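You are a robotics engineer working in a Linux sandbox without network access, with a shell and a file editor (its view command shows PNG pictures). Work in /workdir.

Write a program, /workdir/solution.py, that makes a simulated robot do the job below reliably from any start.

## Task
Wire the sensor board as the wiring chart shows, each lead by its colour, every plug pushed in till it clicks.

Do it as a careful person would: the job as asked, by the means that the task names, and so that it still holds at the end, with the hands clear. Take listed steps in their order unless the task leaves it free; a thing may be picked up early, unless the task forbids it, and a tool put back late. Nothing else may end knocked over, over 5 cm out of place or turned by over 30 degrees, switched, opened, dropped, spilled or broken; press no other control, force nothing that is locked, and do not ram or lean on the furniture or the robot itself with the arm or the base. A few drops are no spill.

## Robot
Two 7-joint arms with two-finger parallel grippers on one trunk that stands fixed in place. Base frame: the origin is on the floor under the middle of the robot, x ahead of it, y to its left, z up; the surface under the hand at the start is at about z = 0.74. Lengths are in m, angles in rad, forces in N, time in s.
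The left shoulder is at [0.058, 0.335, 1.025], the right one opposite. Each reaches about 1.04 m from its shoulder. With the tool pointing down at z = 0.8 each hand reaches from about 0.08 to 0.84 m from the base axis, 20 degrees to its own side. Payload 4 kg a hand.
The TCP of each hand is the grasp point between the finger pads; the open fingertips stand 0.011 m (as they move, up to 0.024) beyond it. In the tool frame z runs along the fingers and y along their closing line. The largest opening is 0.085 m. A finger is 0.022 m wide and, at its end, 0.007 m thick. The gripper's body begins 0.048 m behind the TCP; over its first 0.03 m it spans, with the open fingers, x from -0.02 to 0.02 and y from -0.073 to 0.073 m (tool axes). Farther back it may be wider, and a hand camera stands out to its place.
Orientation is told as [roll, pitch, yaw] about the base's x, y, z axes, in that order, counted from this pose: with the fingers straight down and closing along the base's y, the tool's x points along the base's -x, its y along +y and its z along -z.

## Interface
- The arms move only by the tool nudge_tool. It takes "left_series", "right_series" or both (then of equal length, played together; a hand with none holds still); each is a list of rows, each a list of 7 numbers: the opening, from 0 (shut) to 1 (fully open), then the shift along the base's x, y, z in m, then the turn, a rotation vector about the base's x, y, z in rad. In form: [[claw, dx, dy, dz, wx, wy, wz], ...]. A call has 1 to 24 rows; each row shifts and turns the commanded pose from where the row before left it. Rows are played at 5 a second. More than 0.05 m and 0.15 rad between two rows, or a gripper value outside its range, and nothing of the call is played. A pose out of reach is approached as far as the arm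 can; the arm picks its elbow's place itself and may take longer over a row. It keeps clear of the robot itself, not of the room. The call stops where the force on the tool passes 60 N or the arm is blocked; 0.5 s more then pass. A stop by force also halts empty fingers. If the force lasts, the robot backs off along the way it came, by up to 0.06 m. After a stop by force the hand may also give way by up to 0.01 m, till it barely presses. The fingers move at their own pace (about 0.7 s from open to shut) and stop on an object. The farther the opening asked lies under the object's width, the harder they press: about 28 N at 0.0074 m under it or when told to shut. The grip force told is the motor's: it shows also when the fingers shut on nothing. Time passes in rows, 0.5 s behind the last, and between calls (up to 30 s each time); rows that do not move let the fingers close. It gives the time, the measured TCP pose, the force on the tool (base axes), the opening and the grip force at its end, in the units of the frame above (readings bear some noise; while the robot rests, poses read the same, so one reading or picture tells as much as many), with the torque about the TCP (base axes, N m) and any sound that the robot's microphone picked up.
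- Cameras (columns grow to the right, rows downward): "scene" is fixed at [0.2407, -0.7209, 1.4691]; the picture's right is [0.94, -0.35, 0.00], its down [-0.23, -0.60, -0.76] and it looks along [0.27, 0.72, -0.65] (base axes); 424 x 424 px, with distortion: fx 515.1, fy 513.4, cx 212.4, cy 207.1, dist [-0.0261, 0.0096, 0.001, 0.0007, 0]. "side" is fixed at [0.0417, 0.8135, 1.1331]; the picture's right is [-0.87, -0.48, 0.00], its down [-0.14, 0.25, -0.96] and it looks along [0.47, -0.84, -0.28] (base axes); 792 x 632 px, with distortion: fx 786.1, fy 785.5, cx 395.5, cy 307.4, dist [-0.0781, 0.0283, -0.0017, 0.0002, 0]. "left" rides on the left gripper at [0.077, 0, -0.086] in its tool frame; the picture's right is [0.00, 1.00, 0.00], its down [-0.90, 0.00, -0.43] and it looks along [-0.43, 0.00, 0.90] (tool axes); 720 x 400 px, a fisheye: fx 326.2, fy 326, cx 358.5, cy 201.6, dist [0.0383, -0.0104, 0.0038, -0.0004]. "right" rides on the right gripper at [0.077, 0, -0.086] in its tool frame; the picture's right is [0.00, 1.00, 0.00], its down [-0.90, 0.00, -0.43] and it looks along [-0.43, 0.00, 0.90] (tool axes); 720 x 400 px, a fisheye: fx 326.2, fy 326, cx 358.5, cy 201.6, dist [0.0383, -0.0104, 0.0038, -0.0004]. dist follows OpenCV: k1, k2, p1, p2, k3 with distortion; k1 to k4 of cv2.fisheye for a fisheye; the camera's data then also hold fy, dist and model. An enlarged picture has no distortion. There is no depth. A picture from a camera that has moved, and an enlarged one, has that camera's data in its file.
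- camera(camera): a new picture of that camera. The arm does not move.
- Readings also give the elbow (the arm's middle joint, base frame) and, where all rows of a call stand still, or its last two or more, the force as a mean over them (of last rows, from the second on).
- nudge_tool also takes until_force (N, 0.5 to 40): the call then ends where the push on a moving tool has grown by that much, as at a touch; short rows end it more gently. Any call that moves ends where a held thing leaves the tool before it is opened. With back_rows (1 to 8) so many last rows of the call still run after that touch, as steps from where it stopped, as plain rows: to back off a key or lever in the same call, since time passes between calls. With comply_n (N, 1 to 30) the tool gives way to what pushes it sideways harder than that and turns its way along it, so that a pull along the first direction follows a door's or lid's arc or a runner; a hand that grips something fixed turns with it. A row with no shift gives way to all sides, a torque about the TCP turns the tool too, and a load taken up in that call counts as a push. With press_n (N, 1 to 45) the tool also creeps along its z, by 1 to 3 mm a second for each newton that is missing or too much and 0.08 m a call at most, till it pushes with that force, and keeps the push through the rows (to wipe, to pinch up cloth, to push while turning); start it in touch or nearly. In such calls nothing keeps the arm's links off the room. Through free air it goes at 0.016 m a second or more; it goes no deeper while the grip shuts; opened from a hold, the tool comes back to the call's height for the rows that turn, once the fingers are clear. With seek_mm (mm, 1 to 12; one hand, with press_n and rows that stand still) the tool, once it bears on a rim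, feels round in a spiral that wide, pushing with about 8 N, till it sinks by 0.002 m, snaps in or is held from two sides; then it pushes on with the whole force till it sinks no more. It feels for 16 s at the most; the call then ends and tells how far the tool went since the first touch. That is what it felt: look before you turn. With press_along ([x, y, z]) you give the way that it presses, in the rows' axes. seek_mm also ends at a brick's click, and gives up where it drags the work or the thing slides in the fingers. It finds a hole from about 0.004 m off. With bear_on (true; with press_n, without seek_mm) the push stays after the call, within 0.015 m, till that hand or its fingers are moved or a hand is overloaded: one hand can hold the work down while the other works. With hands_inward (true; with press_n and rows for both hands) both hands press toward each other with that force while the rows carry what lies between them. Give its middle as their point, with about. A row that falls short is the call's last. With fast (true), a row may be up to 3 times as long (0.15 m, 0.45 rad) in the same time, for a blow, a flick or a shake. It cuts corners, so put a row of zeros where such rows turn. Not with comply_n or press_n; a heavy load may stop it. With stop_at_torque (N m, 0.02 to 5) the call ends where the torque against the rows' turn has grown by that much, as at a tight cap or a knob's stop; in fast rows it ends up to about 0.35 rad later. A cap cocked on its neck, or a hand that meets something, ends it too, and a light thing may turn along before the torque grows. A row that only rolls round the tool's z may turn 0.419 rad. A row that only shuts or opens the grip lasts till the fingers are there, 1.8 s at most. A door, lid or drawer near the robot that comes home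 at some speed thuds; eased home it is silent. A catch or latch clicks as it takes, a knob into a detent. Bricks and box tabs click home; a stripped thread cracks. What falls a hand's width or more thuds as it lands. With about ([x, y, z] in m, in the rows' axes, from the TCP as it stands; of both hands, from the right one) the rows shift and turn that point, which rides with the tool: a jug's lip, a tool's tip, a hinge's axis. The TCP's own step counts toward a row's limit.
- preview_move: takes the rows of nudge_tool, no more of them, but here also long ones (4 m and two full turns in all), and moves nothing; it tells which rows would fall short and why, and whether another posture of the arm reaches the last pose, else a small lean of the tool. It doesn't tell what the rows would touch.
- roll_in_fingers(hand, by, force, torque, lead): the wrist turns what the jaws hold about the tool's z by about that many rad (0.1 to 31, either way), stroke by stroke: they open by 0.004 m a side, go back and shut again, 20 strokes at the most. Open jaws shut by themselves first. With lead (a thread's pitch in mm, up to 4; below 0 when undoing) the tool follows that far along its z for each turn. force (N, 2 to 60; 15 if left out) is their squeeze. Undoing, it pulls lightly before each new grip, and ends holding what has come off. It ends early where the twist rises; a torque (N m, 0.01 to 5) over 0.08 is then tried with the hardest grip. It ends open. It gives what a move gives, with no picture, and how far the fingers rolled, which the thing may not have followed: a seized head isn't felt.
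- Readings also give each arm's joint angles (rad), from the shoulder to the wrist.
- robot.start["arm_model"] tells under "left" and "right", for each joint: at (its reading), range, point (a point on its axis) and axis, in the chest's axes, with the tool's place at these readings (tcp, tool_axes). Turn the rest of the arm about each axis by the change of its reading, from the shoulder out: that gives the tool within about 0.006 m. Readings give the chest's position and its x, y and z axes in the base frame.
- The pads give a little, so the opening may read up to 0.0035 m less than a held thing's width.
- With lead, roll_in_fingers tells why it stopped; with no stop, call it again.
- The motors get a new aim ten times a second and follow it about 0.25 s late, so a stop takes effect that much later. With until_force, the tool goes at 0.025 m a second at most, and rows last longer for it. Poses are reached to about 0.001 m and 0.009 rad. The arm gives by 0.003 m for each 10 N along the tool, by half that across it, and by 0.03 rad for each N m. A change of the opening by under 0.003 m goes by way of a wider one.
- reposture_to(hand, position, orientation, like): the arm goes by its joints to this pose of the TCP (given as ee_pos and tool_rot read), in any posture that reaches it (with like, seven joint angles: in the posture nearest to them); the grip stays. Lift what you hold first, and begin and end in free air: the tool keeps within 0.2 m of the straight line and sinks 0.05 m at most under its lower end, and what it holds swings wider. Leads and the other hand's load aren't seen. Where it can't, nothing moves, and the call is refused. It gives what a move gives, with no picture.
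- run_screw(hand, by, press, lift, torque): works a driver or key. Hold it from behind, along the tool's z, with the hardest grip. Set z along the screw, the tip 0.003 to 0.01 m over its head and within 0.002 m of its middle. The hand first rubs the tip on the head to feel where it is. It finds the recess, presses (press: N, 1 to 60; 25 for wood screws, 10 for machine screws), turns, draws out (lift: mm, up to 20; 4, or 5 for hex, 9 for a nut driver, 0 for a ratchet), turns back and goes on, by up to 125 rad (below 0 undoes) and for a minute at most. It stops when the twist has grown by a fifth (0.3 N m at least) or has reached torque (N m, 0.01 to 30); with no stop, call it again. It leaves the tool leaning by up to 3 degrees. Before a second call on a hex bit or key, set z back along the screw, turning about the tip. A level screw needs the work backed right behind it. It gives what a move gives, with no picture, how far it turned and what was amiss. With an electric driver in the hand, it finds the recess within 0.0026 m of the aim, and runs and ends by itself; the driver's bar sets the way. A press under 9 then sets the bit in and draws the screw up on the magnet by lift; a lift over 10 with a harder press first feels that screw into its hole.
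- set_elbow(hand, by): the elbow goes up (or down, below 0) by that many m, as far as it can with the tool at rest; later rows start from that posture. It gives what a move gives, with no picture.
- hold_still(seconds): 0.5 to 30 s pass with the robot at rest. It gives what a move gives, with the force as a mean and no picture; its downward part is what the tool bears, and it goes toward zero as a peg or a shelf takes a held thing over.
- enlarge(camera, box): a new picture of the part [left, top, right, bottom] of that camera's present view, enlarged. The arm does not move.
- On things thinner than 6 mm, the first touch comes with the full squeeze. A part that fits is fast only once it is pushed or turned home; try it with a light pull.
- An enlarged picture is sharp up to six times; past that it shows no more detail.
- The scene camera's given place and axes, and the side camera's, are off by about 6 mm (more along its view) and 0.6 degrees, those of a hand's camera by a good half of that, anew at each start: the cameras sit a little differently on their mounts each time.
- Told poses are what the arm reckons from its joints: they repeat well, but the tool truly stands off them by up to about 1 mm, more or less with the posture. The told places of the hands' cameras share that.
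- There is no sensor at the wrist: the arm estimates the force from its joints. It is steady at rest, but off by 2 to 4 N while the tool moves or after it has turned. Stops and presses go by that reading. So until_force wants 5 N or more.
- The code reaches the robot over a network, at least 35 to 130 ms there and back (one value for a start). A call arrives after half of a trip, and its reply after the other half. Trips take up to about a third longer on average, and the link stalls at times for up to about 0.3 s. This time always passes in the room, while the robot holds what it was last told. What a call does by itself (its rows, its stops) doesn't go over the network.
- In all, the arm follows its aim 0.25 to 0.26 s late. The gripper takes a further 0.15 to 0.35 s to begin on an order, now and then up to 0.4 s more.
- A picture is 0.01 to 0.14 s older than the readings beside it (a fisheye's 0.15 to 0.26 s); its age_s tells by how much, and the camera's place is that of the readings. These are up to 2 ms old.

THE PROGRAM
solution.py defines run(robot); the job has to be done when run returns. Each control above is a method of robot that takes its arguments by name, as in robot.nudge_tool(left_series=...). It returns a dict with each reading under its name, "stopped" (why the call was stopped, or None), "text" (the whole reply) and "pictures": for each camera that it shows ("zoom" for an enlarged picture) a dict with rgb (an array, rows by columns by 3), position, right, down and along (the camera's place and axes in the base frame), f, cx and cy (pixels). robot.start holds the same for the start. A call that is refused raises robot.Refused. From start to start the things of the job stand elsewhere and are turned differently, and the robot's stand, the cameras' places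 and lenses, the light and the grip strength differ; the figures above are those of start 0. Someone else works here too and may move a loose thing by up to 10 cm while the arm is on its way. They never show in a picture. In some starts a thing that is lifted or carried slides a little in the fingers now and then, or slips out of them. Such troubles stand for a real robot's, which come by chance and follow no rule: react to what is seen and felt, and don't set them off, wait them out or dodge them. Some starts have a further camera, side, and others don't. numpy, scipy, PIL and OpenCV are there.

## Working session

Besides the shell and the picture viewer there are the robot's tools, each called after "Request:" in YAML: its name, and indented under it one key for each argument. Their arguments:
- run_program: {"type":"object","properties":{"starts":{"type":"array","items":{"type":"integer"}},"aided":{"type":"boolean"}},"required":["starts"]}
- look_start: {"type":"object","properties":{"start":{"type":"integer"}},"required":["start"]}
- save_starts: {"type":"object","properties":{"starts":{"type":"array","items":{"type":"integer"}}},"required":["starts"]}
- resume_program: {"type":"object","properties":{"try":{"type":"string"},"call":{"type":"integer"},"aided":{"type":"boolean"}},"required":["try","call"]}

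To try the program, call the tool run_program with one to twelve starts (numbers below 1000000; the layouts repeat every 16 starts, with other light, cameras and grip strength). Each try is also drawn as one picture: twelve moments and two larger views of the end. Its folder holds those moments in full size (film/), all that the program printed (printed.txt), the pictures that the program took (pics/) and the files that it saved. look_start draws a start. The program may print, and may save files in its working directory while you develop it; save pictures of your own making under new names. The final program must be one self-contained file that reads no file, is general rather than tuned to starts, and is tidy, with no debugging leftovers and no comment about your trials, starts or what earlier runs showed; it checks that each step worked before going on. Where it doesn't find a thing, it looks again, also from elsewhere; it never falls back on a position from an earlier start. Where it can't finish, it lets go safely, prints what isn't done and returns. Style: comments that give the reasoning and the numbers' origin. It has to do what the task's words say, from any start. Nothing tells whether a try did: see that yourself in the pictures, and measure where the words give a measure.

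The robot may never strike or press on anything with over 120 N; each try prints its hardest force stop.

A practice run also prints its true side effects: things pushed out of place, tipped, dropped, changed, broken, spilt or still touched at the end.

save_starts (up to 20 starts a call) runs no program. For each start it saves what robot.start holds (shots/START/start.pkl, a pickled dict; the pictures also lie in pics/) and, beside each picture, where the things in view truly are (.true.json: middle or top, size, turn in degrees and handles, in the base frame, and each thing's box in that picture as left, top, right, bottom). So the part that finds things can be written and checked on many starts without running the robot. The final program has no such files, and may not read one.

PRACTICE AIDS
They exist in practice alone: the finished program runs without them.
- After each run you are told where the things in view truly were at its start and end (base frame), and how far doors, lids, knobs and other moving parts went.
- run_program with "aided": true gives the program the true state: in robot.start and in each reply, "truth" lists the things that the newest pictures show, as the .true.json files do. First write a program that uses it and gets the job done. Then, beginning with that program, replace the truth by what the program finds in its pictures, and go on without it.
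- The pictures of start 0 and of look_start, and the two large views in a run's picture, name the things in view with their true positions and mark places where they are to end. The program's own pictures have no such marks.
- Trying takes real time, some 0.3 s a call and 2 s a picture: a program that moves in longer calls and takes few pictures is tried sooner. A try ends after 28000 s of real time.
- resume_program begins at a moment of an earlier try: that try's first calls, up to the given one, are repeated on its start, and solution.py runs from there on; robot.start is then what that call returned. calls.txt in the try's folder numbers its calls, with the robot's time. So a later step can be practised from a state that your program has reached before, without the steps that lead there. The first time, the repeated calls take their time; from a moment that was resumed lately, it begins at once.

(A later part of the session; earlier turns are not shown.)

Request:
run_program:
  starts: [180,181,182,183,184,185,186,187,188,189,190,191]

```text
start 180: the program ran to its end; ended at 784 s after 413 calls; force stops 0; side effects: none; picture: runs/035_start180/film.png
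truly, at the start (base frame, m): yellow lead middle [0.468, 0.256, 0.743]; yellow plug middle [0.405, 0.089, 0.747], turned 162.0 degrees; yellow plug middle [0.449, 0.096, 0.747], turned 165.0 degrees; purple lead middle [0.405, -0.241, 0.743]; purple plug middle [0.346, -0.08, 0.747], turned -167.0 degrees; purple plug middle [0.387, -0.071, 0.747], turned -168.0 degrees; blue lead middle [0.533, 0.373, 0.744]; blue plug middle [0.535, 0.215, 0.748], turned 15.0 degrees; blue plug middle [0.564, 0.197, 0.747], turned 3.0 degrees; green lead middle [0.368, 0.33, 0.743]; green plug middle [0.314, 0.169, 0.747], turned 168.0 degrees; green plug middle [0.355, 0.16, 0.747], turned 168.0 degrees; orange lead middle [0.536, -0.203, 0.743]; orange plug middle [0.518, -0.033, 0.747], turned 179.0 degrees; orange plug middle [0.56, -0.034, 0.747], turned 178.0 degrees
truly, at the end (base frame, m): yellow lead middle [0.455, 0.247, 0.759]; yellow plug middle [0.593, 0.067, 0.79], turned -96.0 degrees; yellow plug middle [0.593, 0.425, 0.789], turned -118.0 degrees; purple lead middle [0.44, 0.143, 0.762]; purple plug middle [0.593, 0.27, 0.789], turned 78.0 degrees; purple plug middle [0.593, -0.001, 0.79], turned -87.0 degrees; blue lead middle [0.44, -0.005, 0.762]; blue plug middle [0.593, -0.14, 0.789], turned -96.0 degrees; blue plug middle [0.593, 0.135, 0.79], turned 92.0 degrees; green lead middle [0.446, -0.136, 0.763]; green plug middle [0.593, -0.035, 0.79], turned 97.0 degrees; green plug middle [0.593, -0.235, 0.789], turned 97.0 degrees; orange lead middle [0.454, -0.148, 0.765]; orange plug middle [0.593, 0.033, 0.789], turned 0.0 degrees; orange plug middle [0.593, -0.33, 0.789], turned 91.0 degrees
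Chart: the lead of hue 223 joins port 1 to the device -0.189 m left of the block.
Chart: the lead of hue 47 joins port 3 to the device +0.375 m left of the block.
Chart: the lead of hue 21 joins port 4 to the device -0.378 m left of the block.
Chart: the lead of hue 268 joins port 5 to the device +0.221 m left of the block.
Chart: the lead of hue 133 joins port 6 to the device -0.284 m left of the block.
lead 4: clicked into port 4.
lead 4: clicked into the device for port 4.
lead 6: clicked into the device for port 6.
lead 6: clicked into port 6.
lead 3: clicked into port 3.
lead 3: clicked into the device for port 3.
lead 1: clicked into the device for port 1.
lead 1: clicked into port 1.
Setback: lead 5 has no room for the fingers there.
Setback: lead 5 has no room for the fingers there.
Setback: lead 5 has no room for the fingers there.
lead 5: shifted by a hold 143 mm from its tip.
Setback: lead 5 has no room for the fingers there.
lead 5: clicked into the device for port 5.
lead 5: clicked into port 5.
All leads are plugged in.

start 181: the program ran to its end; ended at 1105 s after 593 calls; force stops 0; side effects: none; picture: runs/035_start181/film.png
truly, at the start (base frame, m): yellow lead middle [0.459, 0.175, 0.747]; yellow plug middle [0.5, 0.013, 0.747], turned -158.0 degrees; yellow plug middle [0.539, 0.029, 0.747], turned -158.0 degrees; purple lead middle [0.414, -0.296, 0.743]; purple plug middle [0.443, -0.127, 0.747], turned 163.0 degrees; purple plug middle [0.483, -0.139, 0.747], turned 162.0 degrees; blue lead middle [0.576, 0.261, 0.744]; blue plug middle [0.621, 0.098, 0.747], turned -160.0 degrees; blue plug middle [0.66, 0.112, 0.747], turned -157.0 degrees; green lead middle [0.489, 0.283, 0.744]; green plug middle [0.417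, 0.129, 0.747], turned 162.0 degrees; green plug middle [0.458, 0.115, 0.747], turned 162.0 degrees; orange lead middle [0.647, -0.287, 0.743]; orange plug middle [0.608, -0.121, 0.747], turned -174.0 degrees; orange plug middle [0.65, -0.117, 0.747], turned -175.0 degrees
truly, at the end (base frame, m): yellow lead middle [0.556, 0.184, 0.758]; yellow plug middle [0.693, 0.017, 0.788], turned -109.0 degrees; yellow plug middle [0.693, 0.375, 0.79], turned -92.0 degrees; purple lead middle [0.561, 0.136, 0.763]; purple plug middle [0.693, 0.22, 0.79], turned -77.0 degrees; purple plug middle [0.693, -0.051, 0.79], turned -84.0 degrees; blue lead middle [0.543, -0.05, 0.761]; blue plug middle [0.693, 0.085, 0.789], turned -85.0 degrees; blue plug middle [0.693, -0.19, 0.789], turned 102.0 degrees; green lead middle [0.543, -0.167, 0.767]; green plug middle [0.693, -0.285, 0.789], turned 91.0 degrees; green plug middle [0.693, -0.085, 0.789], turned -132.0 degrees; orange lead middle [0.556, -0.199, 0.758]; orange plug middle [0.693, -0.017, 0.79], turned -32.0 degrees; orange plug middle [0.694, -0.38, 0.789], turned 43.0 degrees
Chart: the lead of hue 223 joins port 1 to the device -0.190 m left of the block.
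Chart: the lead of hue 48 joins port 3 to the device +0.375 m left of the block.
Chart: the lead of hue 23 joins port 4 to the device -0.381 m left of the block.
Chart: the lead of hue 269 joins port 5 to the device +0.218 m left of the block.
Chart: the lead of hue 133 joins port 6 to the device -0.285 m left of the block.
lead 4: clicked into port 4.
lead 4: clicked into the device for port 4.
lead 1: clicked into the device for port 1.
lead 1: clicked into port 1.
Setback: lead 3 has no room for the fingers there.
Setback: lead 3 has no room for the fingers there.
lead 5: clicked into the device for port 5.
lead 5: clicked into port 5.
lead 6: shifted by a hold 99 mm from its tip.
lead 3: shifted by a hold 132 mm from its tip.
lead 5: has come out of the device for port 5.
lead 5: clicked into the device for port 5.
lead 3: clicked into port 3.
lead 3: shifted by a hold 270 mm from its tip.
Setback: lead 3 has no room for the fingers there.
Setback: lead 3 has no room for the fingers there.
lead 3: is caught, and is laid down early.
lead 3: shifted by a hold 205 mm from its tip.
Setback: lead 3 has no room for the fingers there.
lead 3: is caught, and is laid down early.
lead 3: shifted by a hold 192 mm from its tip.
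Setback: the fingers met something on their way down.
lead 3: is caught, and is laid down early.
lead 3: shifted by a hold 265 mm from its tip.
lead 3: is caught, and is laid down early.
lead 3: shifted by a hold 211 mm from its tip.
lead 3: clicked into the device for port 3.
lead 6: clicked into port 6.
lead 6: clicked into the device for port 6.
All leads are plugged in.

start 182: the program ran to its end; ended at 714 s after 377 calls; force stops 0; side effects: none; picture: runs/035_start182/film.png
truly, at the start (base frame, m): yellow lead middle [0.389, 0.197, 0.743]; yellow plug middle [0.417, 0.029, 0.747], turned -164.0 degrees; yellow plug middle [0.458, 0.041, 0.747], turned -164.0 degrees; purple lead middle [0.429, -0.225, 0.743]; purple plug middle [0.351, -0.073, 0.747], turned -160.0 degrees; purple plug middle [0.391, -0.059, 0.747], turned -161.0 degrees; blue lead middle [0.552, 0.292, 0.743]; blue plug middle [0.518, 0.133, 0.747], turned -21.0 degrees; blue plug middle [0.557, 0.118, 0.747], turned -20.0 degrees; green lead middle [0.256, 0.315, 0.721]; green plug middle [0.302, 0.154, 0.747], turned -152.0 degrees; green plug middle [0.339, 0.175, 0.747], turned -151.0 degrees; orange lead middle [0.559, -0.226, 0.743]; orange plug middle [0.513, -0.065, 0.747], turned -168.0 degrees; orange plug middle [0.554, -0.056, 0.747], turned -168.0 degrees
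truly, at the end (base frame, m): yellow lead middle [0.454, 0.189, 0.769]; yellow plug middle [0.593, 0.017, 0.789], turned 112.0 degrees; yellow plug middle [0.593, 0.375, 0.789], turned 88.0 degrees; purple lead middle [0.439, 0.08, 0.763]; purple plug middle [0.593, 0.22, 0.789], turned -3.0 degrees; purple plug middle [0.593, -0.051, 0.789], turned 81.0 degrees; blue lead middle [0.442, -0.068, 0.76]; blue plug middle [0.593, -0.19, 0.789], turned 102.0 degrees; blue plug middle [0.593, 0.085, 0.789], turned -113.0 degrees; green lead middle [0.433, -0.185, 0.759]; green plug middle [0.593, -0.285, 0.789], turned -100.0 degrees; green plug middle [0.593, -0.085, 0.789], turned -91.0 degrees; orange lead middle [0.453, -0.195, 0.757]; orange plug middle [0.593, -0.017, 0.789], turned 81.0 degrees; orange plug middle [0.593, -0.38, 0.789], turned 73.0 degrees
Chart: the lead of hue 224 joins port 1 to the device -0.190 m left of the block.
Chart: the lead of hue 46 joins port 3 to the device +0.375 m left of the block.
Chart: the lead of hue 21 joins port 4 to the device -0.380 m left of the block.
Chart: the lead of hue 268 joins port 5 to the device +0.221 m left of the block.
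Chart: the lead of hue 132 joins port 6 to the device -0.285 m left of the block.
lead 4: clicked into port 4.
lead 4: clicked into the device for port 4.
lead 6: clicked into port 6.
lead 6: is drawn out of port 6, to be laid anew.
lead 6: clicked into port 6.
lead 6: clicked into the device for port 6.
lead 1: clicked into the device for port 1.
lead 1: clicked into port 1.
lead 3: clicked into port 3.
lead 3: clicked into the device for port 3.
lead 5: clicked into port 5.
lead 5: clicked into the device for port 5.
All leads are plugged in.

start 183: the program ran to its end; ended at 704 s after 366 calls; force stops 0; side effects: none; picture: runs/035_start183/film.png
truly, at the start (base frame, m): yellow lead middle [0.376, 0.292, 0.743]; yellow plug middle [0.403, 0.125, 0.747], turned -164.0 degrees; yellow plug middle [0.444, 0.134, 0.747], turned -164.0 degrees; purple lead middle [0.444, -0.13, 0.743]; purple plug middle [0.361, 0.021, 0.747], turned -160.0 degrees; purple plug middle [0.401, 0.034, 0.747], turned -158.0 degrees; blue lead middle [0.53, 0.282, 0.743]; blue plug middle [0.501, 0.114, 0.747], turned -3.0 degrees; blue plug middle [0.543, 0.112, 0.747], turned -2.0 degrees; green lead middle [0.29, 0.417, 0.743]; green plug middle [0.31, 0.235, 0.747], turned -170.0 degrees; green plug middle [0.347, 0.276, 0.748], turned -179.0 degrees; orange lead middle [0.432, -0.266, 0.745]; orange plug middle [0.501, -0.11, 0.748], turned 157.0 degrees; orange plug middle [0.527, -0.126, 0.748], turned -43.0 degrees
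truly, at the end (base frame, m): yellow lead middle [0.454, 0.244, 0.761]; yellow plug middle [0.593, 0.067, 0.79], turned 100.0 degrees; yellow plug middle [0.593, 0.425, 0.789], turned 179.0 degrees; purple lead middle [0.44, 0.123, 0.76]; purple plug middle [0.593, 0.27, 0.79], turned -39.0 degrees; purple plug middle [0.593, -0.001, 0.789], turned 81.0 degrees; blue lead middle [0.483, -0.001, 0.757]; blue plug middle [0.593, 0.135, 0.79], turned -92.0 degrees; blue plug middle [0.593, -0.14, 0.789], turned -123.0 degrees; green lead middle [0.469, -0.114, 0.767]; green plug middle [0.593, -0.035, 0.79], turned -92.0 degrees; green plug middle [0.593, -0.235, 0.789], turned -108.0 degrees; orange lead middle [0.473, -0.148, 0.764]; orange plug middle [0.594, -0.33, 0.79], turned -94.0 degrees; orange plug middle [0.593, 0.033, 0.79], turned 83.0 degrees
Chart: the lead of hue 224 joins port 1 to the device -0.189 m left of the block.
Chart: the lead of hue 46 joins port 3 to the device +0.375 m left of the block.
Chart: the lead of hue 20 joins port 4 to the device -0.379 m left of the block.
Chart: the lead of hue 267 joins port 5 to the device +0.221 m left of the block.
Chart: the lead of hue 134 joins port 6 to the device -0.284 m left of the block.
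lead 4: clicked into port 4.
Setback: no plug of lead 4 is plainly there.
lead 4: clicked into the device for port 4.
lead 1: clicked into the device for port 1.
lead 1: clicked into port 1.
lead 6: clicked into the device for port 6.
lead 6: clicked into port 6.
lead 3: clicked into port 3.
lead 3: clicked into the device for port 3.
lead 5: clicked into port 5.
lead 5: clicked into the device for port 5.
All leads are plugged in.

start 184: the program ran to its end; ended at 989 s after 509 calls; force stops 0; side effects: none; picture: runs/035_start184/film.png
truly, at the start (base frame, m): yellow lead middle [0.588, 0.217, 0.745]; yellow plug middle [0.518, 0.063, 0.747], turned -21.0 degrees; yellow plug middle [0.564, 0.048, 0.747], turned -12.0 degrees; purple lead middle [0.387, -0.323, 0.742]; purple plug middle [0.43, -0.157, 0.747], turned -22.0 degrees; purple plug middle [0.469, -0.173, 0.747], turned -22.0 degrees; blue lead middle [0.57, 0.224, 0.745]; blue plug middle [0.641, 0.073, 0.747], turned -161.0 degrees; blue plug middle [0.673, 0.089, 0.747], turned -146.0 degrees; green lead middle [0.526, 0.266, 0.747]; green plug middle [0.401, 0.154, 0.748], turned 128.0 degrees; green plug middle [0.439, 0.125, 0.747], turned 154.0 degrees; orange lead middle [0.667, -0.313, 0.743]; orange plug middle [0.622, -0.163, 0.747], turned -148.0 degrees; orange plug middle [0.657, -0.14, 0.747], turned -149.0 degrees
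truly, at the end (base frame, m): yellow lead middle [0.562, 0.15, 0.767]; yellow plug middle [0.693, 0.325, 0.79], turned -90.0 degrees; yellow plug middle [0.693, -0.033, 0.79], turned -97.0 degrees; purple lead middle [0.547, 0.051, 0.76]; purple plug middle [0.693, 0.17, 0.79], turned 87.0 degrees; purple plug middle [0.693, -0.101, 0.79], turned 87.0 degrees; blue lead middle [0.546, -0.096, 0.763]; blue plug middle [0.693, -0.24, 0.789], turned 95.0 degrees; blue plug middle [0.693, 0.035, 0.79], turned 96.0 degrees; green lead middle [0.534, -0.237, 0.773]; green plug middle [0.693, -0.135, 0.79], turned -87.0 degrees; green plug middle [0.694, -0.335, 0.79], turned 91.0 degrees; orange lead middle [0.558, -0.237, 0.758]; orange plug middle [0.693, -0.067, 0.789], turned 69.0 degrees; orange plug middle [0.693, -0.43, 0.789], turned -60.0 degrees
Chart: the lead of hue 223 joins port 1 to the device -0.189 m left of the block.
Chart: the lead of hue 46 joins port 3 to the device +0.376 m left of the block.
Chart: the lead of hue 20 joins port 4 to the device -0.379 m left of the block.
Chart: the lead of hue 269 joins port 5 to the device +0.220 m left of the block.
Chart: the lead of hue 133 joins port 6 to the device -0.284 m left of the block.
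lead 4: clicked into port 4.
lead 4: clicked into the device for port 4.
lead 6: shifted by a hold 17 mm from its tip.
lead 6: clicked into port 6.
lead 6: clicked into the device for port 6.
Setback: a lead slipped out of the right hand.
lead 5: clicked into the device for port 5.
lead 5: shifted by a hold 17 mm from its tip.
lead 5: clicked into port 5.
lead 1: clicked into the device for port 1.
lead 1: shifted by a hold 93 mm from its tip.
lead 1: shifted by a hold 71 mm from its tip.
lead 1: clicked into port 1.
Setback: lead 3 has no room for the fingers there.
Setback: lead 3 has no room for the fingers there.
Setback: the fingers met something on their way down.
Setback: the fingers shut to 6.5 mm on lead 3.
lead 3: shifted by a hold 95 mm from its tip.
lead 3: clicked into port 3.
lead 3: clicked into the device for port 3.
All leads are plugged in.

start 185: the program ran to its end; ended at 964 s after 498 calls; force stops 0; side effects: none; picture: runs/035_start185/film.png
truly, at the start (base frame, m): yellow lead middle [0.501, 0.23, 0.743]; yellow plug middle [0.414, 0.083, 0.747], turned 156.0 degrees; yellow plug middle [0.452, 0.066, 0.747], turned 156.0 degrees; purple lead middle [0.35, -0.167, 0.743]; purple plug middle [0.37, 0.003, 0.747], turned 166.0 degrees; purple plug middle [0.411, -0.007, 0.747], turned 165.0 degrees; blue lead middle [0.56, 0.243, 0.744]; blue plug middle [0.506, 0.086, 0.747], turned -18.0 degrees; blue plug middle [0.545, 0.073, 0.747], turned -18.0 degrees; green lead middle [0.336, 0.284, 0.743]; green plug middle [0.321, 0.114, 0.747], turned -178.0 degrees; green plug middle [0.363, 0.116, 0.747], turned -178.0 degrees; orange lead middle [0.455, -0.346, 0.743]; orange plug middle [0.502, -0.182, 0.747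], turned 157.0 degrees; orange plug middle [0.541, -0.198, 0.747], turned 156.0 degrees; wiring chart middle [0.807, 0.074, 0.903], turned -87.0 degrees
truly, at the end (base frame, m): yellow lead middle [0.453, 0.192, 0.773]; yellow plug middle [0.593, 0.017, 0.79], turned -93.0 degrees; yellow plug middle [0.593, 0.375, 0.789], turned 88.0 degrees; purple lead middle [0.452, 0.091, 0.772]; purple plug middle [0.593, 0.22, 0.789], turned 86.0 degrees; purple plug middle [0.593, -0.052, 0.79], turned 92.0 degrees; blue lead middle [0.442, -0.059, 0.76]; blue plug middle [0.593, -0.19, 0.79], turned -97.0 degrees; blue plug middle [0.593, 0.085, 0.79], turned 93.0 degrees; green lead middle [0.434, -0.194, 0.761]; green plug middle [0.593, -0.285, 0.79], turned -90.0 degrees; green plug middle [0.593, -0.085, 0.79], turned -93.0 degrees; orange lead middle [0.456, -0.199, 0.759]; orange plug middle [0.593, -0.017, 0.789], turned 83.0 degrees; orange plug middle [0.593, -0.38, 0.79], turned -86.0 degrees
Chart: the lead of hue 223 joins port 1 to the device -0.190 m left of the block.
Chart: the lead of hue 47 joins port 3 to the device +0.374 m left of the block.
Chart: the lead of hue 21 joins port 4 to the device -0.380 m left of the block.
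Chart: the lead of hue 267 joins port 5 to the device +0.221 m left of the block.
Chart: the lead of hue 134 joins port 6 to the device -0.285 m left of the block.
lead 4: clicked into port 4.
lead 4: clicked into the device for port 4.
lead 6: clicked into port 6.
lead 6: clicked into the device for port 6.
lead 1: clicked into the device for port 1.
lead 1: clicked into port 1.
lead 3: clicked into port 3.
lead 3: clicked into the device for port 3.
Setback: the fingers met something on their way down.
Setback: lead 5 has no room for the fingers there.
lead 5: shifted by a hold 154 mm from its tip.
Setback: lead 5 has no room for the fingers there.
Setback: lead 5 has no room for the fingers there.
Setback: the fingers met something on their way down.
lead 5: shifted by a hold 221 mm from its tip.
Setback: a lead slipped out of the right hand.
lead 5: clicked into the device for port 5.
Setback: lead 5 has no room for the fingers there.
lead 5: shifted by a hold 268 mm from its tip.
lead 5: clicked into port 5.
All leads are plugged in.

start 186: the program ran to its end; ended at 926 s after 489 calls; force stops 0; side effects: none; picture: runs/035_start186/film.png
truly, at the start (base frame, m): yellow lead middle [0.495, 0.28, 0.744]; yellow plug middle [0.442, 0.116, 0.747], turned 172.0 degrees; yellow plug middle [0.478, 0.113, 0.747], turned 171.0 degrees; purple lead middle [0.469, -0.197, 0.745]; purple plug middle [0.366, -0.06, 0.747], turned -149.0 degrees; purple plug middle [0.403, -0.04, 0.747], turned -151.0 degrees; blue lead middle [0.545, 0.259, 0.744]; blue plug middle [0.529, 0.091, 0.747], turned -6.0 degrees; blue plug middle [0.567, 0.088, 0.747], turned 2.0 degrees; green lead middle [0.356, 0.366, 0.743]; green plug middle [0.386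, 0.198, 0.747], turned -163.0 degrees; green plug middle [0.426, 0.211, 0.747], turned -163.0 degrees; orange lead middle [0.488, -0.178, 0.744]; orange plug middle [0.535, -0.015, 0.747], turned -15.0 degrees; orange plug middle [0.573, -0.03, 0.747], turned -21.0 degrees
truly, at the end (base frame, m): yellow lead middle [0.507, 0.247, 0.763]; yellow plug middle [0.643, 0.425, 0.789], turned 44.0 degrees; yellow plug middle [0.643, 0.067, 0.789], turned 159.0 degrees; purple lead middle [0.53, 0.085, 0.773]; purple plug middle [0.643, 0.27, 0.789], turned -69.0 degrees; purple plug middle [0.643, -0.001, 0.789], turned -80.0 degrees; blue lead middle [0.528, 0.017, 0.76]; blue plug middle [0.643, 0.135, 0.789], turned -108.0 degrees; blue plug middle [0.643, -0.14, 0.789], turned 104.0 degrees; green lead middle [0.524, -0.077, 0.769]; green plug middle [0.643, -0.035, 0.789], turned 72.0 degrees; green plug middle [0.643, -0.235, 0.789], turned 102.0 degrees; orange lead middle [0.508, -0.14, 0.768]; orange plug middle [0.643, 0.033, 0.79], turned 90.0 degrees; orange plug middle [0.643, -0.33, 0.789], turned -75.0 degrees
Chart: the lead of hue 223 joins port 1 to the device -0.190 m left of the block.
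Chart: the lead of hue 47 joins port 3 to the device +0.375 m left of the block.
Chart: the lead of hue 22 joins port 4 to the device -0.380 m left of the block.
Chart: the lead of hue 269 joins port 5 to the device +0.220 m left of the block.
Chart: the lead of hue 133 joins port 6 to the device -0.285 m left of the block.
lead 6: clicked into the device for port 6.
lead 6: clicked into port 6.
lead 1: clicked into the device for port 1.
lead 1: clicked into port 1.
lead 3: clicked into port 3.
lead 3: clicked into the device for port 3.
Setback: lead 4 has no room for the fingers there.
Setback: lead 4 has no room for the fingers there.
lead 5: clicked into port 5.
lead 5: clicked into the device for port 5.
Setback: the fingers shut to 3.8 mm on lead 4.
Setback: the fingers met something on their way down.
Setback: lead 4 has no room for the fingers there.
lead 4: shifted by a hold 258 mm from its tip.
Setback: no plug of lead 4 is plainly there.
Setback: no plug of lead 4 is plainly there.
lead 4: shifted by a hold 318 mm from its tip.
lead 4: clicked into port 4.
lead 4: shifted by a hold 204 mm from its tip.
lead 4: clicked into the device for port 4.
All leads are plugged in.

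start 187: the program ran to its end; ended at 681 s after 372 calls; force stops 0; side effects: none; picture: runs/035_start187/film.png
truly, at the start (base frame, m): yellow lead middle [0.398, 0.266, 0.745]; yellow plug middle [0.434, 0.102, 0.748], turned -135.0 degrees; yellow plug middle [0.469, 0.109, 0.747], turned 10.0 degrees; purple lead middle [0.387, -0.337, 0.744]; purple plug middle [0.339, -0.172, 0.747], turned -171.0 degrees; purple plug middle [0.38, -0.167, 0.747], turned -175.0 degrees; blue lead middle [0.577, 0.216, 0.743]; blue plug middle [0.519, 0.068, 0.747], turned -34.0 degrees; blue plug middle [0.554, 0.045, 0.747], turned -33.0 degrees; green lead middle [0.432, 0.217, 0.743]; green plug middle [0.312, 0.095, 0.747], turned -30.0 degrees; green plug middle [0.348, 0.074, 0.747], turned 159.0 degrees; orange lead middle [0.457, -0.254, 0.744]; orange plug middle [0.496, -0.089, 0.747], turned -16.0 degrees; orange plug middle [0.535, -0.101, 0.747], turned -22.0 degrees; wiring chart middle [0.808, -0.105, 0.903], turned -94.0 degrees
truly, at the end (base frame, m): yellow lead middle [0.455, 0.15, 0.772]; yellow plug middle [0.593, -0.033, 0.789], turned -85.0 degrees; yellow plug middle [0.593, 0.325, 0.789], turned -163.0 degrees; purple lead middle [0.438, 0.038, 0.762]; purple plug middle [0.593, 0.171, 0.789], turned 68.0 degrees; purple plug middle [0.593, -0.101, 0.789], turned 85.0 degrees; blue lead middle [0.442, -0.118, 0.76]; blue plug middle [0.593, -0.24, 0.789], turned 98.0 degrees; blue plug middle [0.593, 0.035, 0.789], turned -99.0 degrees; green lead middle [0.432, -0.23, 0.763]; green plug middle [0.593, -0.335, 0.789], turned 99.0 degrees; green plug middle [0.593, -0.135, 0.79], turned 93.0 degrees; orange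 lead middle [0.456, -0.26, 0.771]; orange plug middle [0.593, -0.067, 0.789], turned -92.0 degrees; orange plug middle [0.594, -0.43, 0.79], turned -86.0 degrees
Chart: the lead of hue 223 joins port 1 to the device -0.190 m left of the block.
Chart: the lead of hue 47 joins port 3 to the device +0.375 m left of the block.
Chart: the lead of hue 21 joins port 4 to the device -0.379 m left of the block.
Chart: the lead of hue 268 joins port 5 to the device +0.219 m left of the block.
Chart: the lead of hue 132 joins port 6 to the device -0.285 m left of the block.
lead 4: clicked into the device for port 4.
lead 4: clicked into port 4.
lead 1: clicked into the device for port 1.
lead 1: clicked into port 1.
lead 3: clicked into the device for port 3.
lead 3: clicked into port 3.
Setback: lead 5 has no room for the fingers there.
lead 6: clicked into the device for port 6.
lead 6: clicked into port 6.
lead 5: clicked into the device for port 5.
lead 5: clicked into port 5.
All leads are plugged in.

start 188: the program ran to its end; ended at 789 s after 411 calls; force stops 0; side effects: none; picture: runs/035_start188/film.png
truly, at the start (base frame, m): yellow lead middle [0.374, 0.301, 0.744]; yellow plug middle [0.377, 0.133, 0.747], turned 180.0 degrees; yellow plug middle [0.419, 0.14, 0.75], turned -55.0 degrees; purple lead middle [0.289, -0.265, 0.743]; purple plug middle [0.317, -0.097, 0.747], turned 163.0 degrees; purple plug middle [0.357, -0.109, 0.747], turned 163.0 degrees; blue lead middle [0.438, 0.156, 0.743]; blue plug middle [0.408, -0.01, 0.747], turned 29.0 degrees; blue plug middle [0.445, 0.01, 0.747], turned -161.0 degrees; green lead middle [0.26, 0.309, 0.743]; green plug middle [0.273, 0.136, 0.747], turned 3.0 degrees; green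 plug middle [0.312, 0.152, 0.747], turned 9.0 degrees; orange lead middle [0.53, -0.307, 0.743]; orange plug middle [0.476, -0.163, 0.747], turned -141.0 degrees; orange plug middle [0.509, -0.137, 0.747], turned -143.0 degrees; wiring chart middle [0.783, -0.092, 0.903], turned -86.0 degrees
truly, at the end (base frame, m): yellow lead middle [0.405, 0.148, 0.764]; yellow plug middle [0.543, 0.325, 0.79], turned -65.0 degrees; yellow plug middle [0.543, -0.032, 0.789], turned 86.0 degrees; purple lead middle [0.395, 0.038, 0.768]; purple plug middle [0.543, -0.101, 0.789], turned 83.0 degrees; purple plug middle [0.543, 0.17, 0.789], turned 91.0 degrees; blue lead middle [0.399, -0.112, 0.764]; blue plug middle [0.543, 0.035, 0.79], turned -118.0 degrees; blue plug middle [0.543, -0.24, 0.789], turned 84.0 degrees; green lead middle [0.413, -0.203, 0.771]; green plug middle [0.543, -0.135, 0.79], turned -88.0 degrees; green plug middle [0.544, -0.335, 0.79], turned 92.0 degrees; orange lead middle [0.405, -0.238, 0.767]; orange plug middle [0.543, -0.067, 0.789], turned 83.0 degrees; orange plug middle [0.544, -0.43, 0.79], turned 91.0 degrees
Chart: the lead of hue 223 joins port 1 to the device -0.189 m left of the block.
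Chart: the lead of hue 46 joins port 3 to the device +0.376 m left of the block.
Chart: the lead of hue 21 joins port 4 to the device -0.380 m left of the block.
Chart: the lead of hue 268 joins port 5 to the device +0.221 m left of the block.
Chart: the lead of hue 133 joins port 6 to the device -0.285 m left of the block.
lead 4: clicked into port 4.
lead 4: clicked into the device for port 4.
lead 1: clicked into port 1.
lead 1: clicked into the device for port 1.
lead 3: clicked into the device for port 3.
lead 3: clicked into port 3.
Setback: the fingers met something on their way down.
lead 6: shifted by a hold 74 mm from its tip.
lead 6: clicked into the device for port 6.
lead 6: clicked into port 6.
lead 5: shifted by a hold 110 mm from its tip.
lead 5: clicked into port 5.
lead 5: clicked into the device for port 5.
All leads are plugged in.

start 189: the program ran to its end; ended at 938 s after 494 calls; force stops 0; side effects: none; picture: runs/035_start189/film.png
truly, at the start (base frame, m): yellow lead middle [0.542, 0.124, 0.743]; yellow plug middle [0.452, -0.021, 0.747], turned 155.0 degrees; yellow plug middle [0.491, -0.039, 0.747], turned 155.0 degrees; purple lead middle [0.433, -0.412, 0.743]; purple plug middle [0.407, -0.243, 0.747], turned -178.0 degrees; purple plug middle [0.449, -0.242, 0.747], turned -179.0 degrees; blue lead middle [0.611, 0.136, 0.744]; blue plug middle [0.563, -0.025, 0.747], turned -14.0 degrees; blue plug middle [0.604, -0.035, 0.747], turned -14.0 degrees; green lead middle [0.444, 0.203, 0.743]; green plug middle [0.356, 0.056, 0.747], turned 156.0 degrees; green plug middle [0.395, 0.039, 0.747], turned 156.0 degrees; orange lead middle [0.515, -0.323, 0.743]; orange plug middle [0.486, -0.154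, 0.747], turned -177.0 degrees; orange plug middle [0.528, -0.152, 0.747], turned -178.0 degrees; wiring chart middle [0.848, -0.18, 0.903], turned -91.0 degrees
truly, at the end (base frame, m): yellow lead middle [0.505, 0.147, 0.761]; yellow plug middle [0.643, -0.033, 0.789], turned -134.0 degrees; yellow plug middle [0.643, 0.325, 0.79], turned -94.0 degrees; purple lead middle [0.5, 0.02, 0.773]; purple plug middle [0.643, 0.17, 0.79], turned -93.0 degrees; purple plug middle [0.643, -0.101, 0.79], turned 74.0 degrees; blue lead middle [0.489, -0.109, 0.759]; blue plug middle [0.643, -0.24, 0.79], turned 95.0 degrees; blue plug middle [0.643, 0.035, 0.79], turned 91.0 degrees; green lead middle [0.482, -0.239, 0.763]; green plug middle [0.643, -0.335, 0.79], turned -109.0 degrees; green plug middle [0.643, -0.135, 0.79], turned 127.0 degrees; orange lead middle [0.503, -0.249, 0.764]; orange plug middle [0.643, -0.067, 0.79], turned -88.0 degrees; orange plug middle [0.643, -0.43, 0.789], turned 80.0 degrees
Chart: the lead of hue 223 joins port 1 to the device -0.190 m left of the block.
Chart: the lead of hue 47 joins port 3 to the device +0.376 m left of the block.
Chart: the lead of hue 21 joins port 4 to the device -0.380 m left of the block.
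Chart: the lead of hue 269 joins port 5 to the device +0.220 m left of the block.
Chart: the lead of hue 133 joins port 6 to the device -0.285 m left of the block.
lead 1: clicked into the device for port 1.
lead 1: clicked into port 1.
lead 3: clicked into port 3.
lead 3: clicked into the device for port 3.
lead 5: clicked into port 5.
Setback: a lead slipped out of the left hand.
lead 5: clicked into the device for port 5.
lead 4: clicked into the device for port 4.
Setback: the fingers met something on their way down.
Setback: lead 4 has no room for the fingers there.
lead 4: is drawn out of the device for port 4, to be laid anew.
lead 4: clicked into the device for port 4.
lead 4: clicked into port 4.
Setback: lead 6 has no room for the fingers there.
Setback: lead 6 has no room for the fingers there.
Setback: lead 6 has no room for the fingers there.
lead 6: shifted by a hold -3 mm from its tip.
lead 6: clicked into the device for port 6.
Setback: the plug of lead 6 is not squarely in the fingers.
lead 6: clicked into port 6.
All leads are plugged in.

start 190: the program ran to its end; ended at 722 s after 380 calls; force stops 0; side effects: none; picture: runs/035_start190/film.png
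truly, at the start (base frame, m): yellow lead middle [0.39, 0.115, 0.744]; yellow plug middle [0.39, -0.055, 0.747], turned 8.0 degrees; yellow plug middle [0.432, -0.051, 0.748], turned 8.0 degrees; purple lead middle [0.299, -0.303, 0.742]; purple plug middle [0.374, -0.15, 0.747], turned -34.0 degrees; purple plug middle [0.409, -0.173, 0.747], turned -34.0 degrees; blue lead middle [0.557, 0.211, 0.743]; blue plug middle [0.538, 0.05, 0.747], turned -15.0 degrees; blue plug middle [0.579, 0.039, 0.747], turned -14.0 degrees; green lead middle [0.352, 0.239, 0.743]; green plug middle [0.319, 0.072, 0.747], turned 176.0 degrees; green plug middle [0.361, 0.069, 0.748], turned -166.0 degrees; orange lead middle [0.576, -0.381, 0.743]; orange plug middle [0.541, -0.214, 0.747], turned -175.0 degrees; orange plug middle [0.583, -0.211, 0.747], turned -176.0 degrees
truly, at the end (base frame, m): yellow lead middle [0.454, 0.143, 0.761]; yellow plug middle [0.593, -0.033, 0.79], turned 94.0 degrees; yellow plug middle [0.593, 0.325, 0.79], turned -113.0 degrees; purple lead middle [0.48, 0.043, 0.759]; purple plug middle [0.593, -0.101, 0.789], turned -77.0 degrees; purple plug middle [0.593, 0.17, 0.789], turned -49.0 degrees; blue lead middle [0.444, -0.122, 0.762]; blue plug middle [0.594, -0.24, 0.79], turned 91.0 degrees; blue plug middle [0.593, 0.035, 0.79], turned 93.0 degrees; green lead middle [0.432, -0.24, 0.763]; green plug middle [0.593, -0.336, 0.789], turned 111.0 degrees; green plug middle [0.593, -0.135, 0.79], turned 98.0 degrees; orange lead middle [0.456, -0.242, 0.765]; orange plug middle [0.593, -0.067, 0.79], turned 88.0 degrees; orange plug middle [0.594, -0.43, 0.79], turned 91.0 degrees
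Chart: the lead of hue 223 joins port 1 to the device -0.189 m left of the block.
Chart: the lead of hue 46 joins port 3 to the device +0.374 m left of the block.
Chart: the lead of hue 21 joins port 4 to the device -0.380 m left of the block.
Chart: the lead of hue 268 joins port 5 to the device +0.220 m left of the block.
Chart: the lead of hue 133 joins port 6 to the device -0.285 m left of the block.
lead 4: clicked into port 4.
lead 4: clicked into the device for port 4.
lead 1: clicked into the device for port 1.
lead 1: clicked into port 1.
lead 5: clicked into port 5.
lead 5: clicked into the device for port 5.
lead 6: clicked into the device for port 6.
lead 6: clicked into port 6.
lead 3: clicked into port 3.
lead 3: is drawn out of port 3, to be laid anew.
lead 3: clicked into port 3.
lead 3: clicked into the device for port 3.
All leads are plugged in.

start 191: the program ran to its end; ended at 873 s after 461 calls; force stops 0; side effects: none; picture: runs/035_start191/film.png
truly, at the start (base frame, m): yellow lead middle [0.513, 0.122, 0.743]; yellow plug middle [0.46, -0.04, 0.747], turned 169.0 degrees; yellow plug middle [0.502, -0.048, 0.747], turned 169.0 degrees; purple lead middle [0.404, -0.343, 0.743]; purple plug middle [0.373, -0.175, 0.747], turned -177.0 degrees; purple plug middle [0.415, -0.172, 0.747], turned -177.0 degrees; blue lead middle [0.671, 0.147, 0.789]; blue plug middle [0.578, 0.04, 0.747], turned -30.0 degrees; blue plug middle [0.613, 0.02, 0.747], turned -30.0 degrees; green lead middle [0.363, 0.184, 0.743]; green plug middle [0.345, 0.014, 0.747], turned -179.0 degrees; green plug middle [0.387, 0.015, 0.747], turned -179.0 degrees; orange lead middle [0.611, -0.289, 0.743]; orange plug middle [0.585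, -0.12, 0.747], turned -178.0 degrees; orange plug middle [0.627, -0.119, 0.747], turned -179.0 degrees
truly, at the end (base frame, m): yellow lead middle [0.526, 0.095, 0.783]; yellow plug middle [0.643, 0.275, 0.79], turned -89.0 degrees; yellow plug middle [0.643, -0.083, 0.79], turned -97.0 degrees; purple lead middle [0.488, -0.012, 0.762]; purple plug middle [0.643, 0.12, 0.789], turned -79.0 degrees; purple plug middle [0.643, -0.151, 0.789], turned 45.0 degrees; blue lead middle [0.498, -0.175, 0.767]; blue plug middle [0.643, -0.015, 0.789], turned 96.0 degrees; blue plug middle [0.643, -0.29, 0.789], turned -90.0 degrees; green lead middle [0.5, -0.263, 0.782]; green plug middle [0.643, -0.385, 0.788], turned -84.0 degrees; green plug middle [0.643, -0.185, 0.789], turned -104.0 degrees; orange lead middle [0.506, -0.289, 0.763]; orange plug middle [0.643, -0.117, 0.789], turned 53.0 degrees; orange plug middle [0.643, -0.48, 0.789], turned 92.0 degrees
Chart: the lead of hue 224 joins port 1 to the device -0.190 m left of the block.
Chart: the lead of hue 46 joins port 3 to the device +0.374 m left of the block.
Chart: the lead of hue 20 joins port 4 to the device -0.379 m left of the block.
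Chart: the lead of hue 269 joins port 5 to the device +0.218 m left of the block.
Chart: the lead of hue 131 joins port 6 to the device -0.285 m left of the block.
lead 4: clicked into port 4.
lead 4: clicked into the device for port 4.
lead 6: clicked into port 6.
lead 6: clicked into the device for port 6.
lead 1: clicked into port 1.
lead 1: clicked into the device for port 1.
lead 3: clicked into port 3.
lead 3: clicked into the device for port 3.
lead 5: shifted by a hold -3 mm from its tip.
lead 5: clicked into the device for port 5.
Setback: a lead slipped out of the right hand.
Setback: a lead slipped out of the right hand.
lead 5: is drawn out of the device for port 5, to be laid anew.
lead 5: clicked into the device for port 5.
Setback: lead 5 has no room for the fingers there.
lead 5: shifted by a hold 110 mm from its tip.
lead 5: clicked into port 5.
All leads are plugged in.
```

View /workdir/runs/035_start191/film.png

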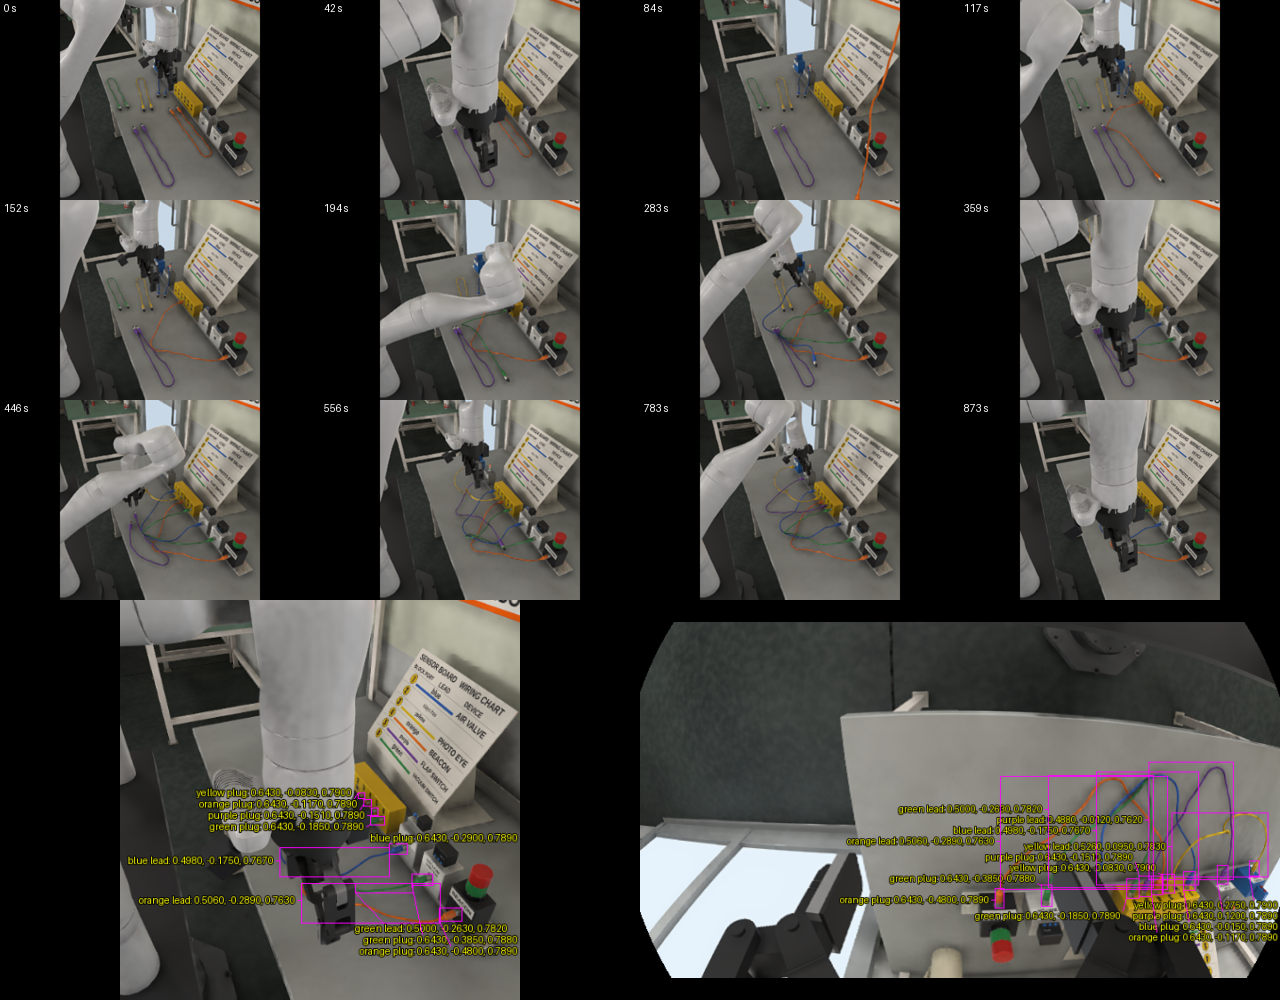

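```bash
cd /workdir; ls runs/035_start191 runs/035_start191/film; ls runs/035_start191/pics | tail -5; tail -3 runs/035_start191/calls.txt | cut -c1-300; for r in runs/035_*; do echo $r $(grep -c -i 'thud' $r/calls.txt); done; du -sh runs; df -h . | tail -1
```

```text
runs/035_start191:
calls.txt
film
film.png
pics
printed.txt
solution.py

runs/035_start191/film:
00_0s.png
01_42s.png
02_84s.png
03_117s.png
04_152s.png
05_194s.png
06_283s.png
07_359s.png
08_446s.png
09_556s.png
10_783s.png
11_873s.png
503_zoom.png
505_zoom.json
505_zoom.png
506_zoom.json
506_zoom.png
459 869.5 s nudge_tool
460 870.8 s nudge_tool
461 873.0 s nudge_tool
runs/035_start180 0
runs/035_start181 0
runs/035_start182 0
runs/035_start183 0
runs/035_start184 0
runs/035_start185 0
runs/035_start186 0
runs/035_start187 0
runs/035_start188 0
runs/035_start189 0
runs/035_start190 0
runs/035_start191 0
7.9G	runs
/dev/vda        252G  9.7G   72G  12% /
```

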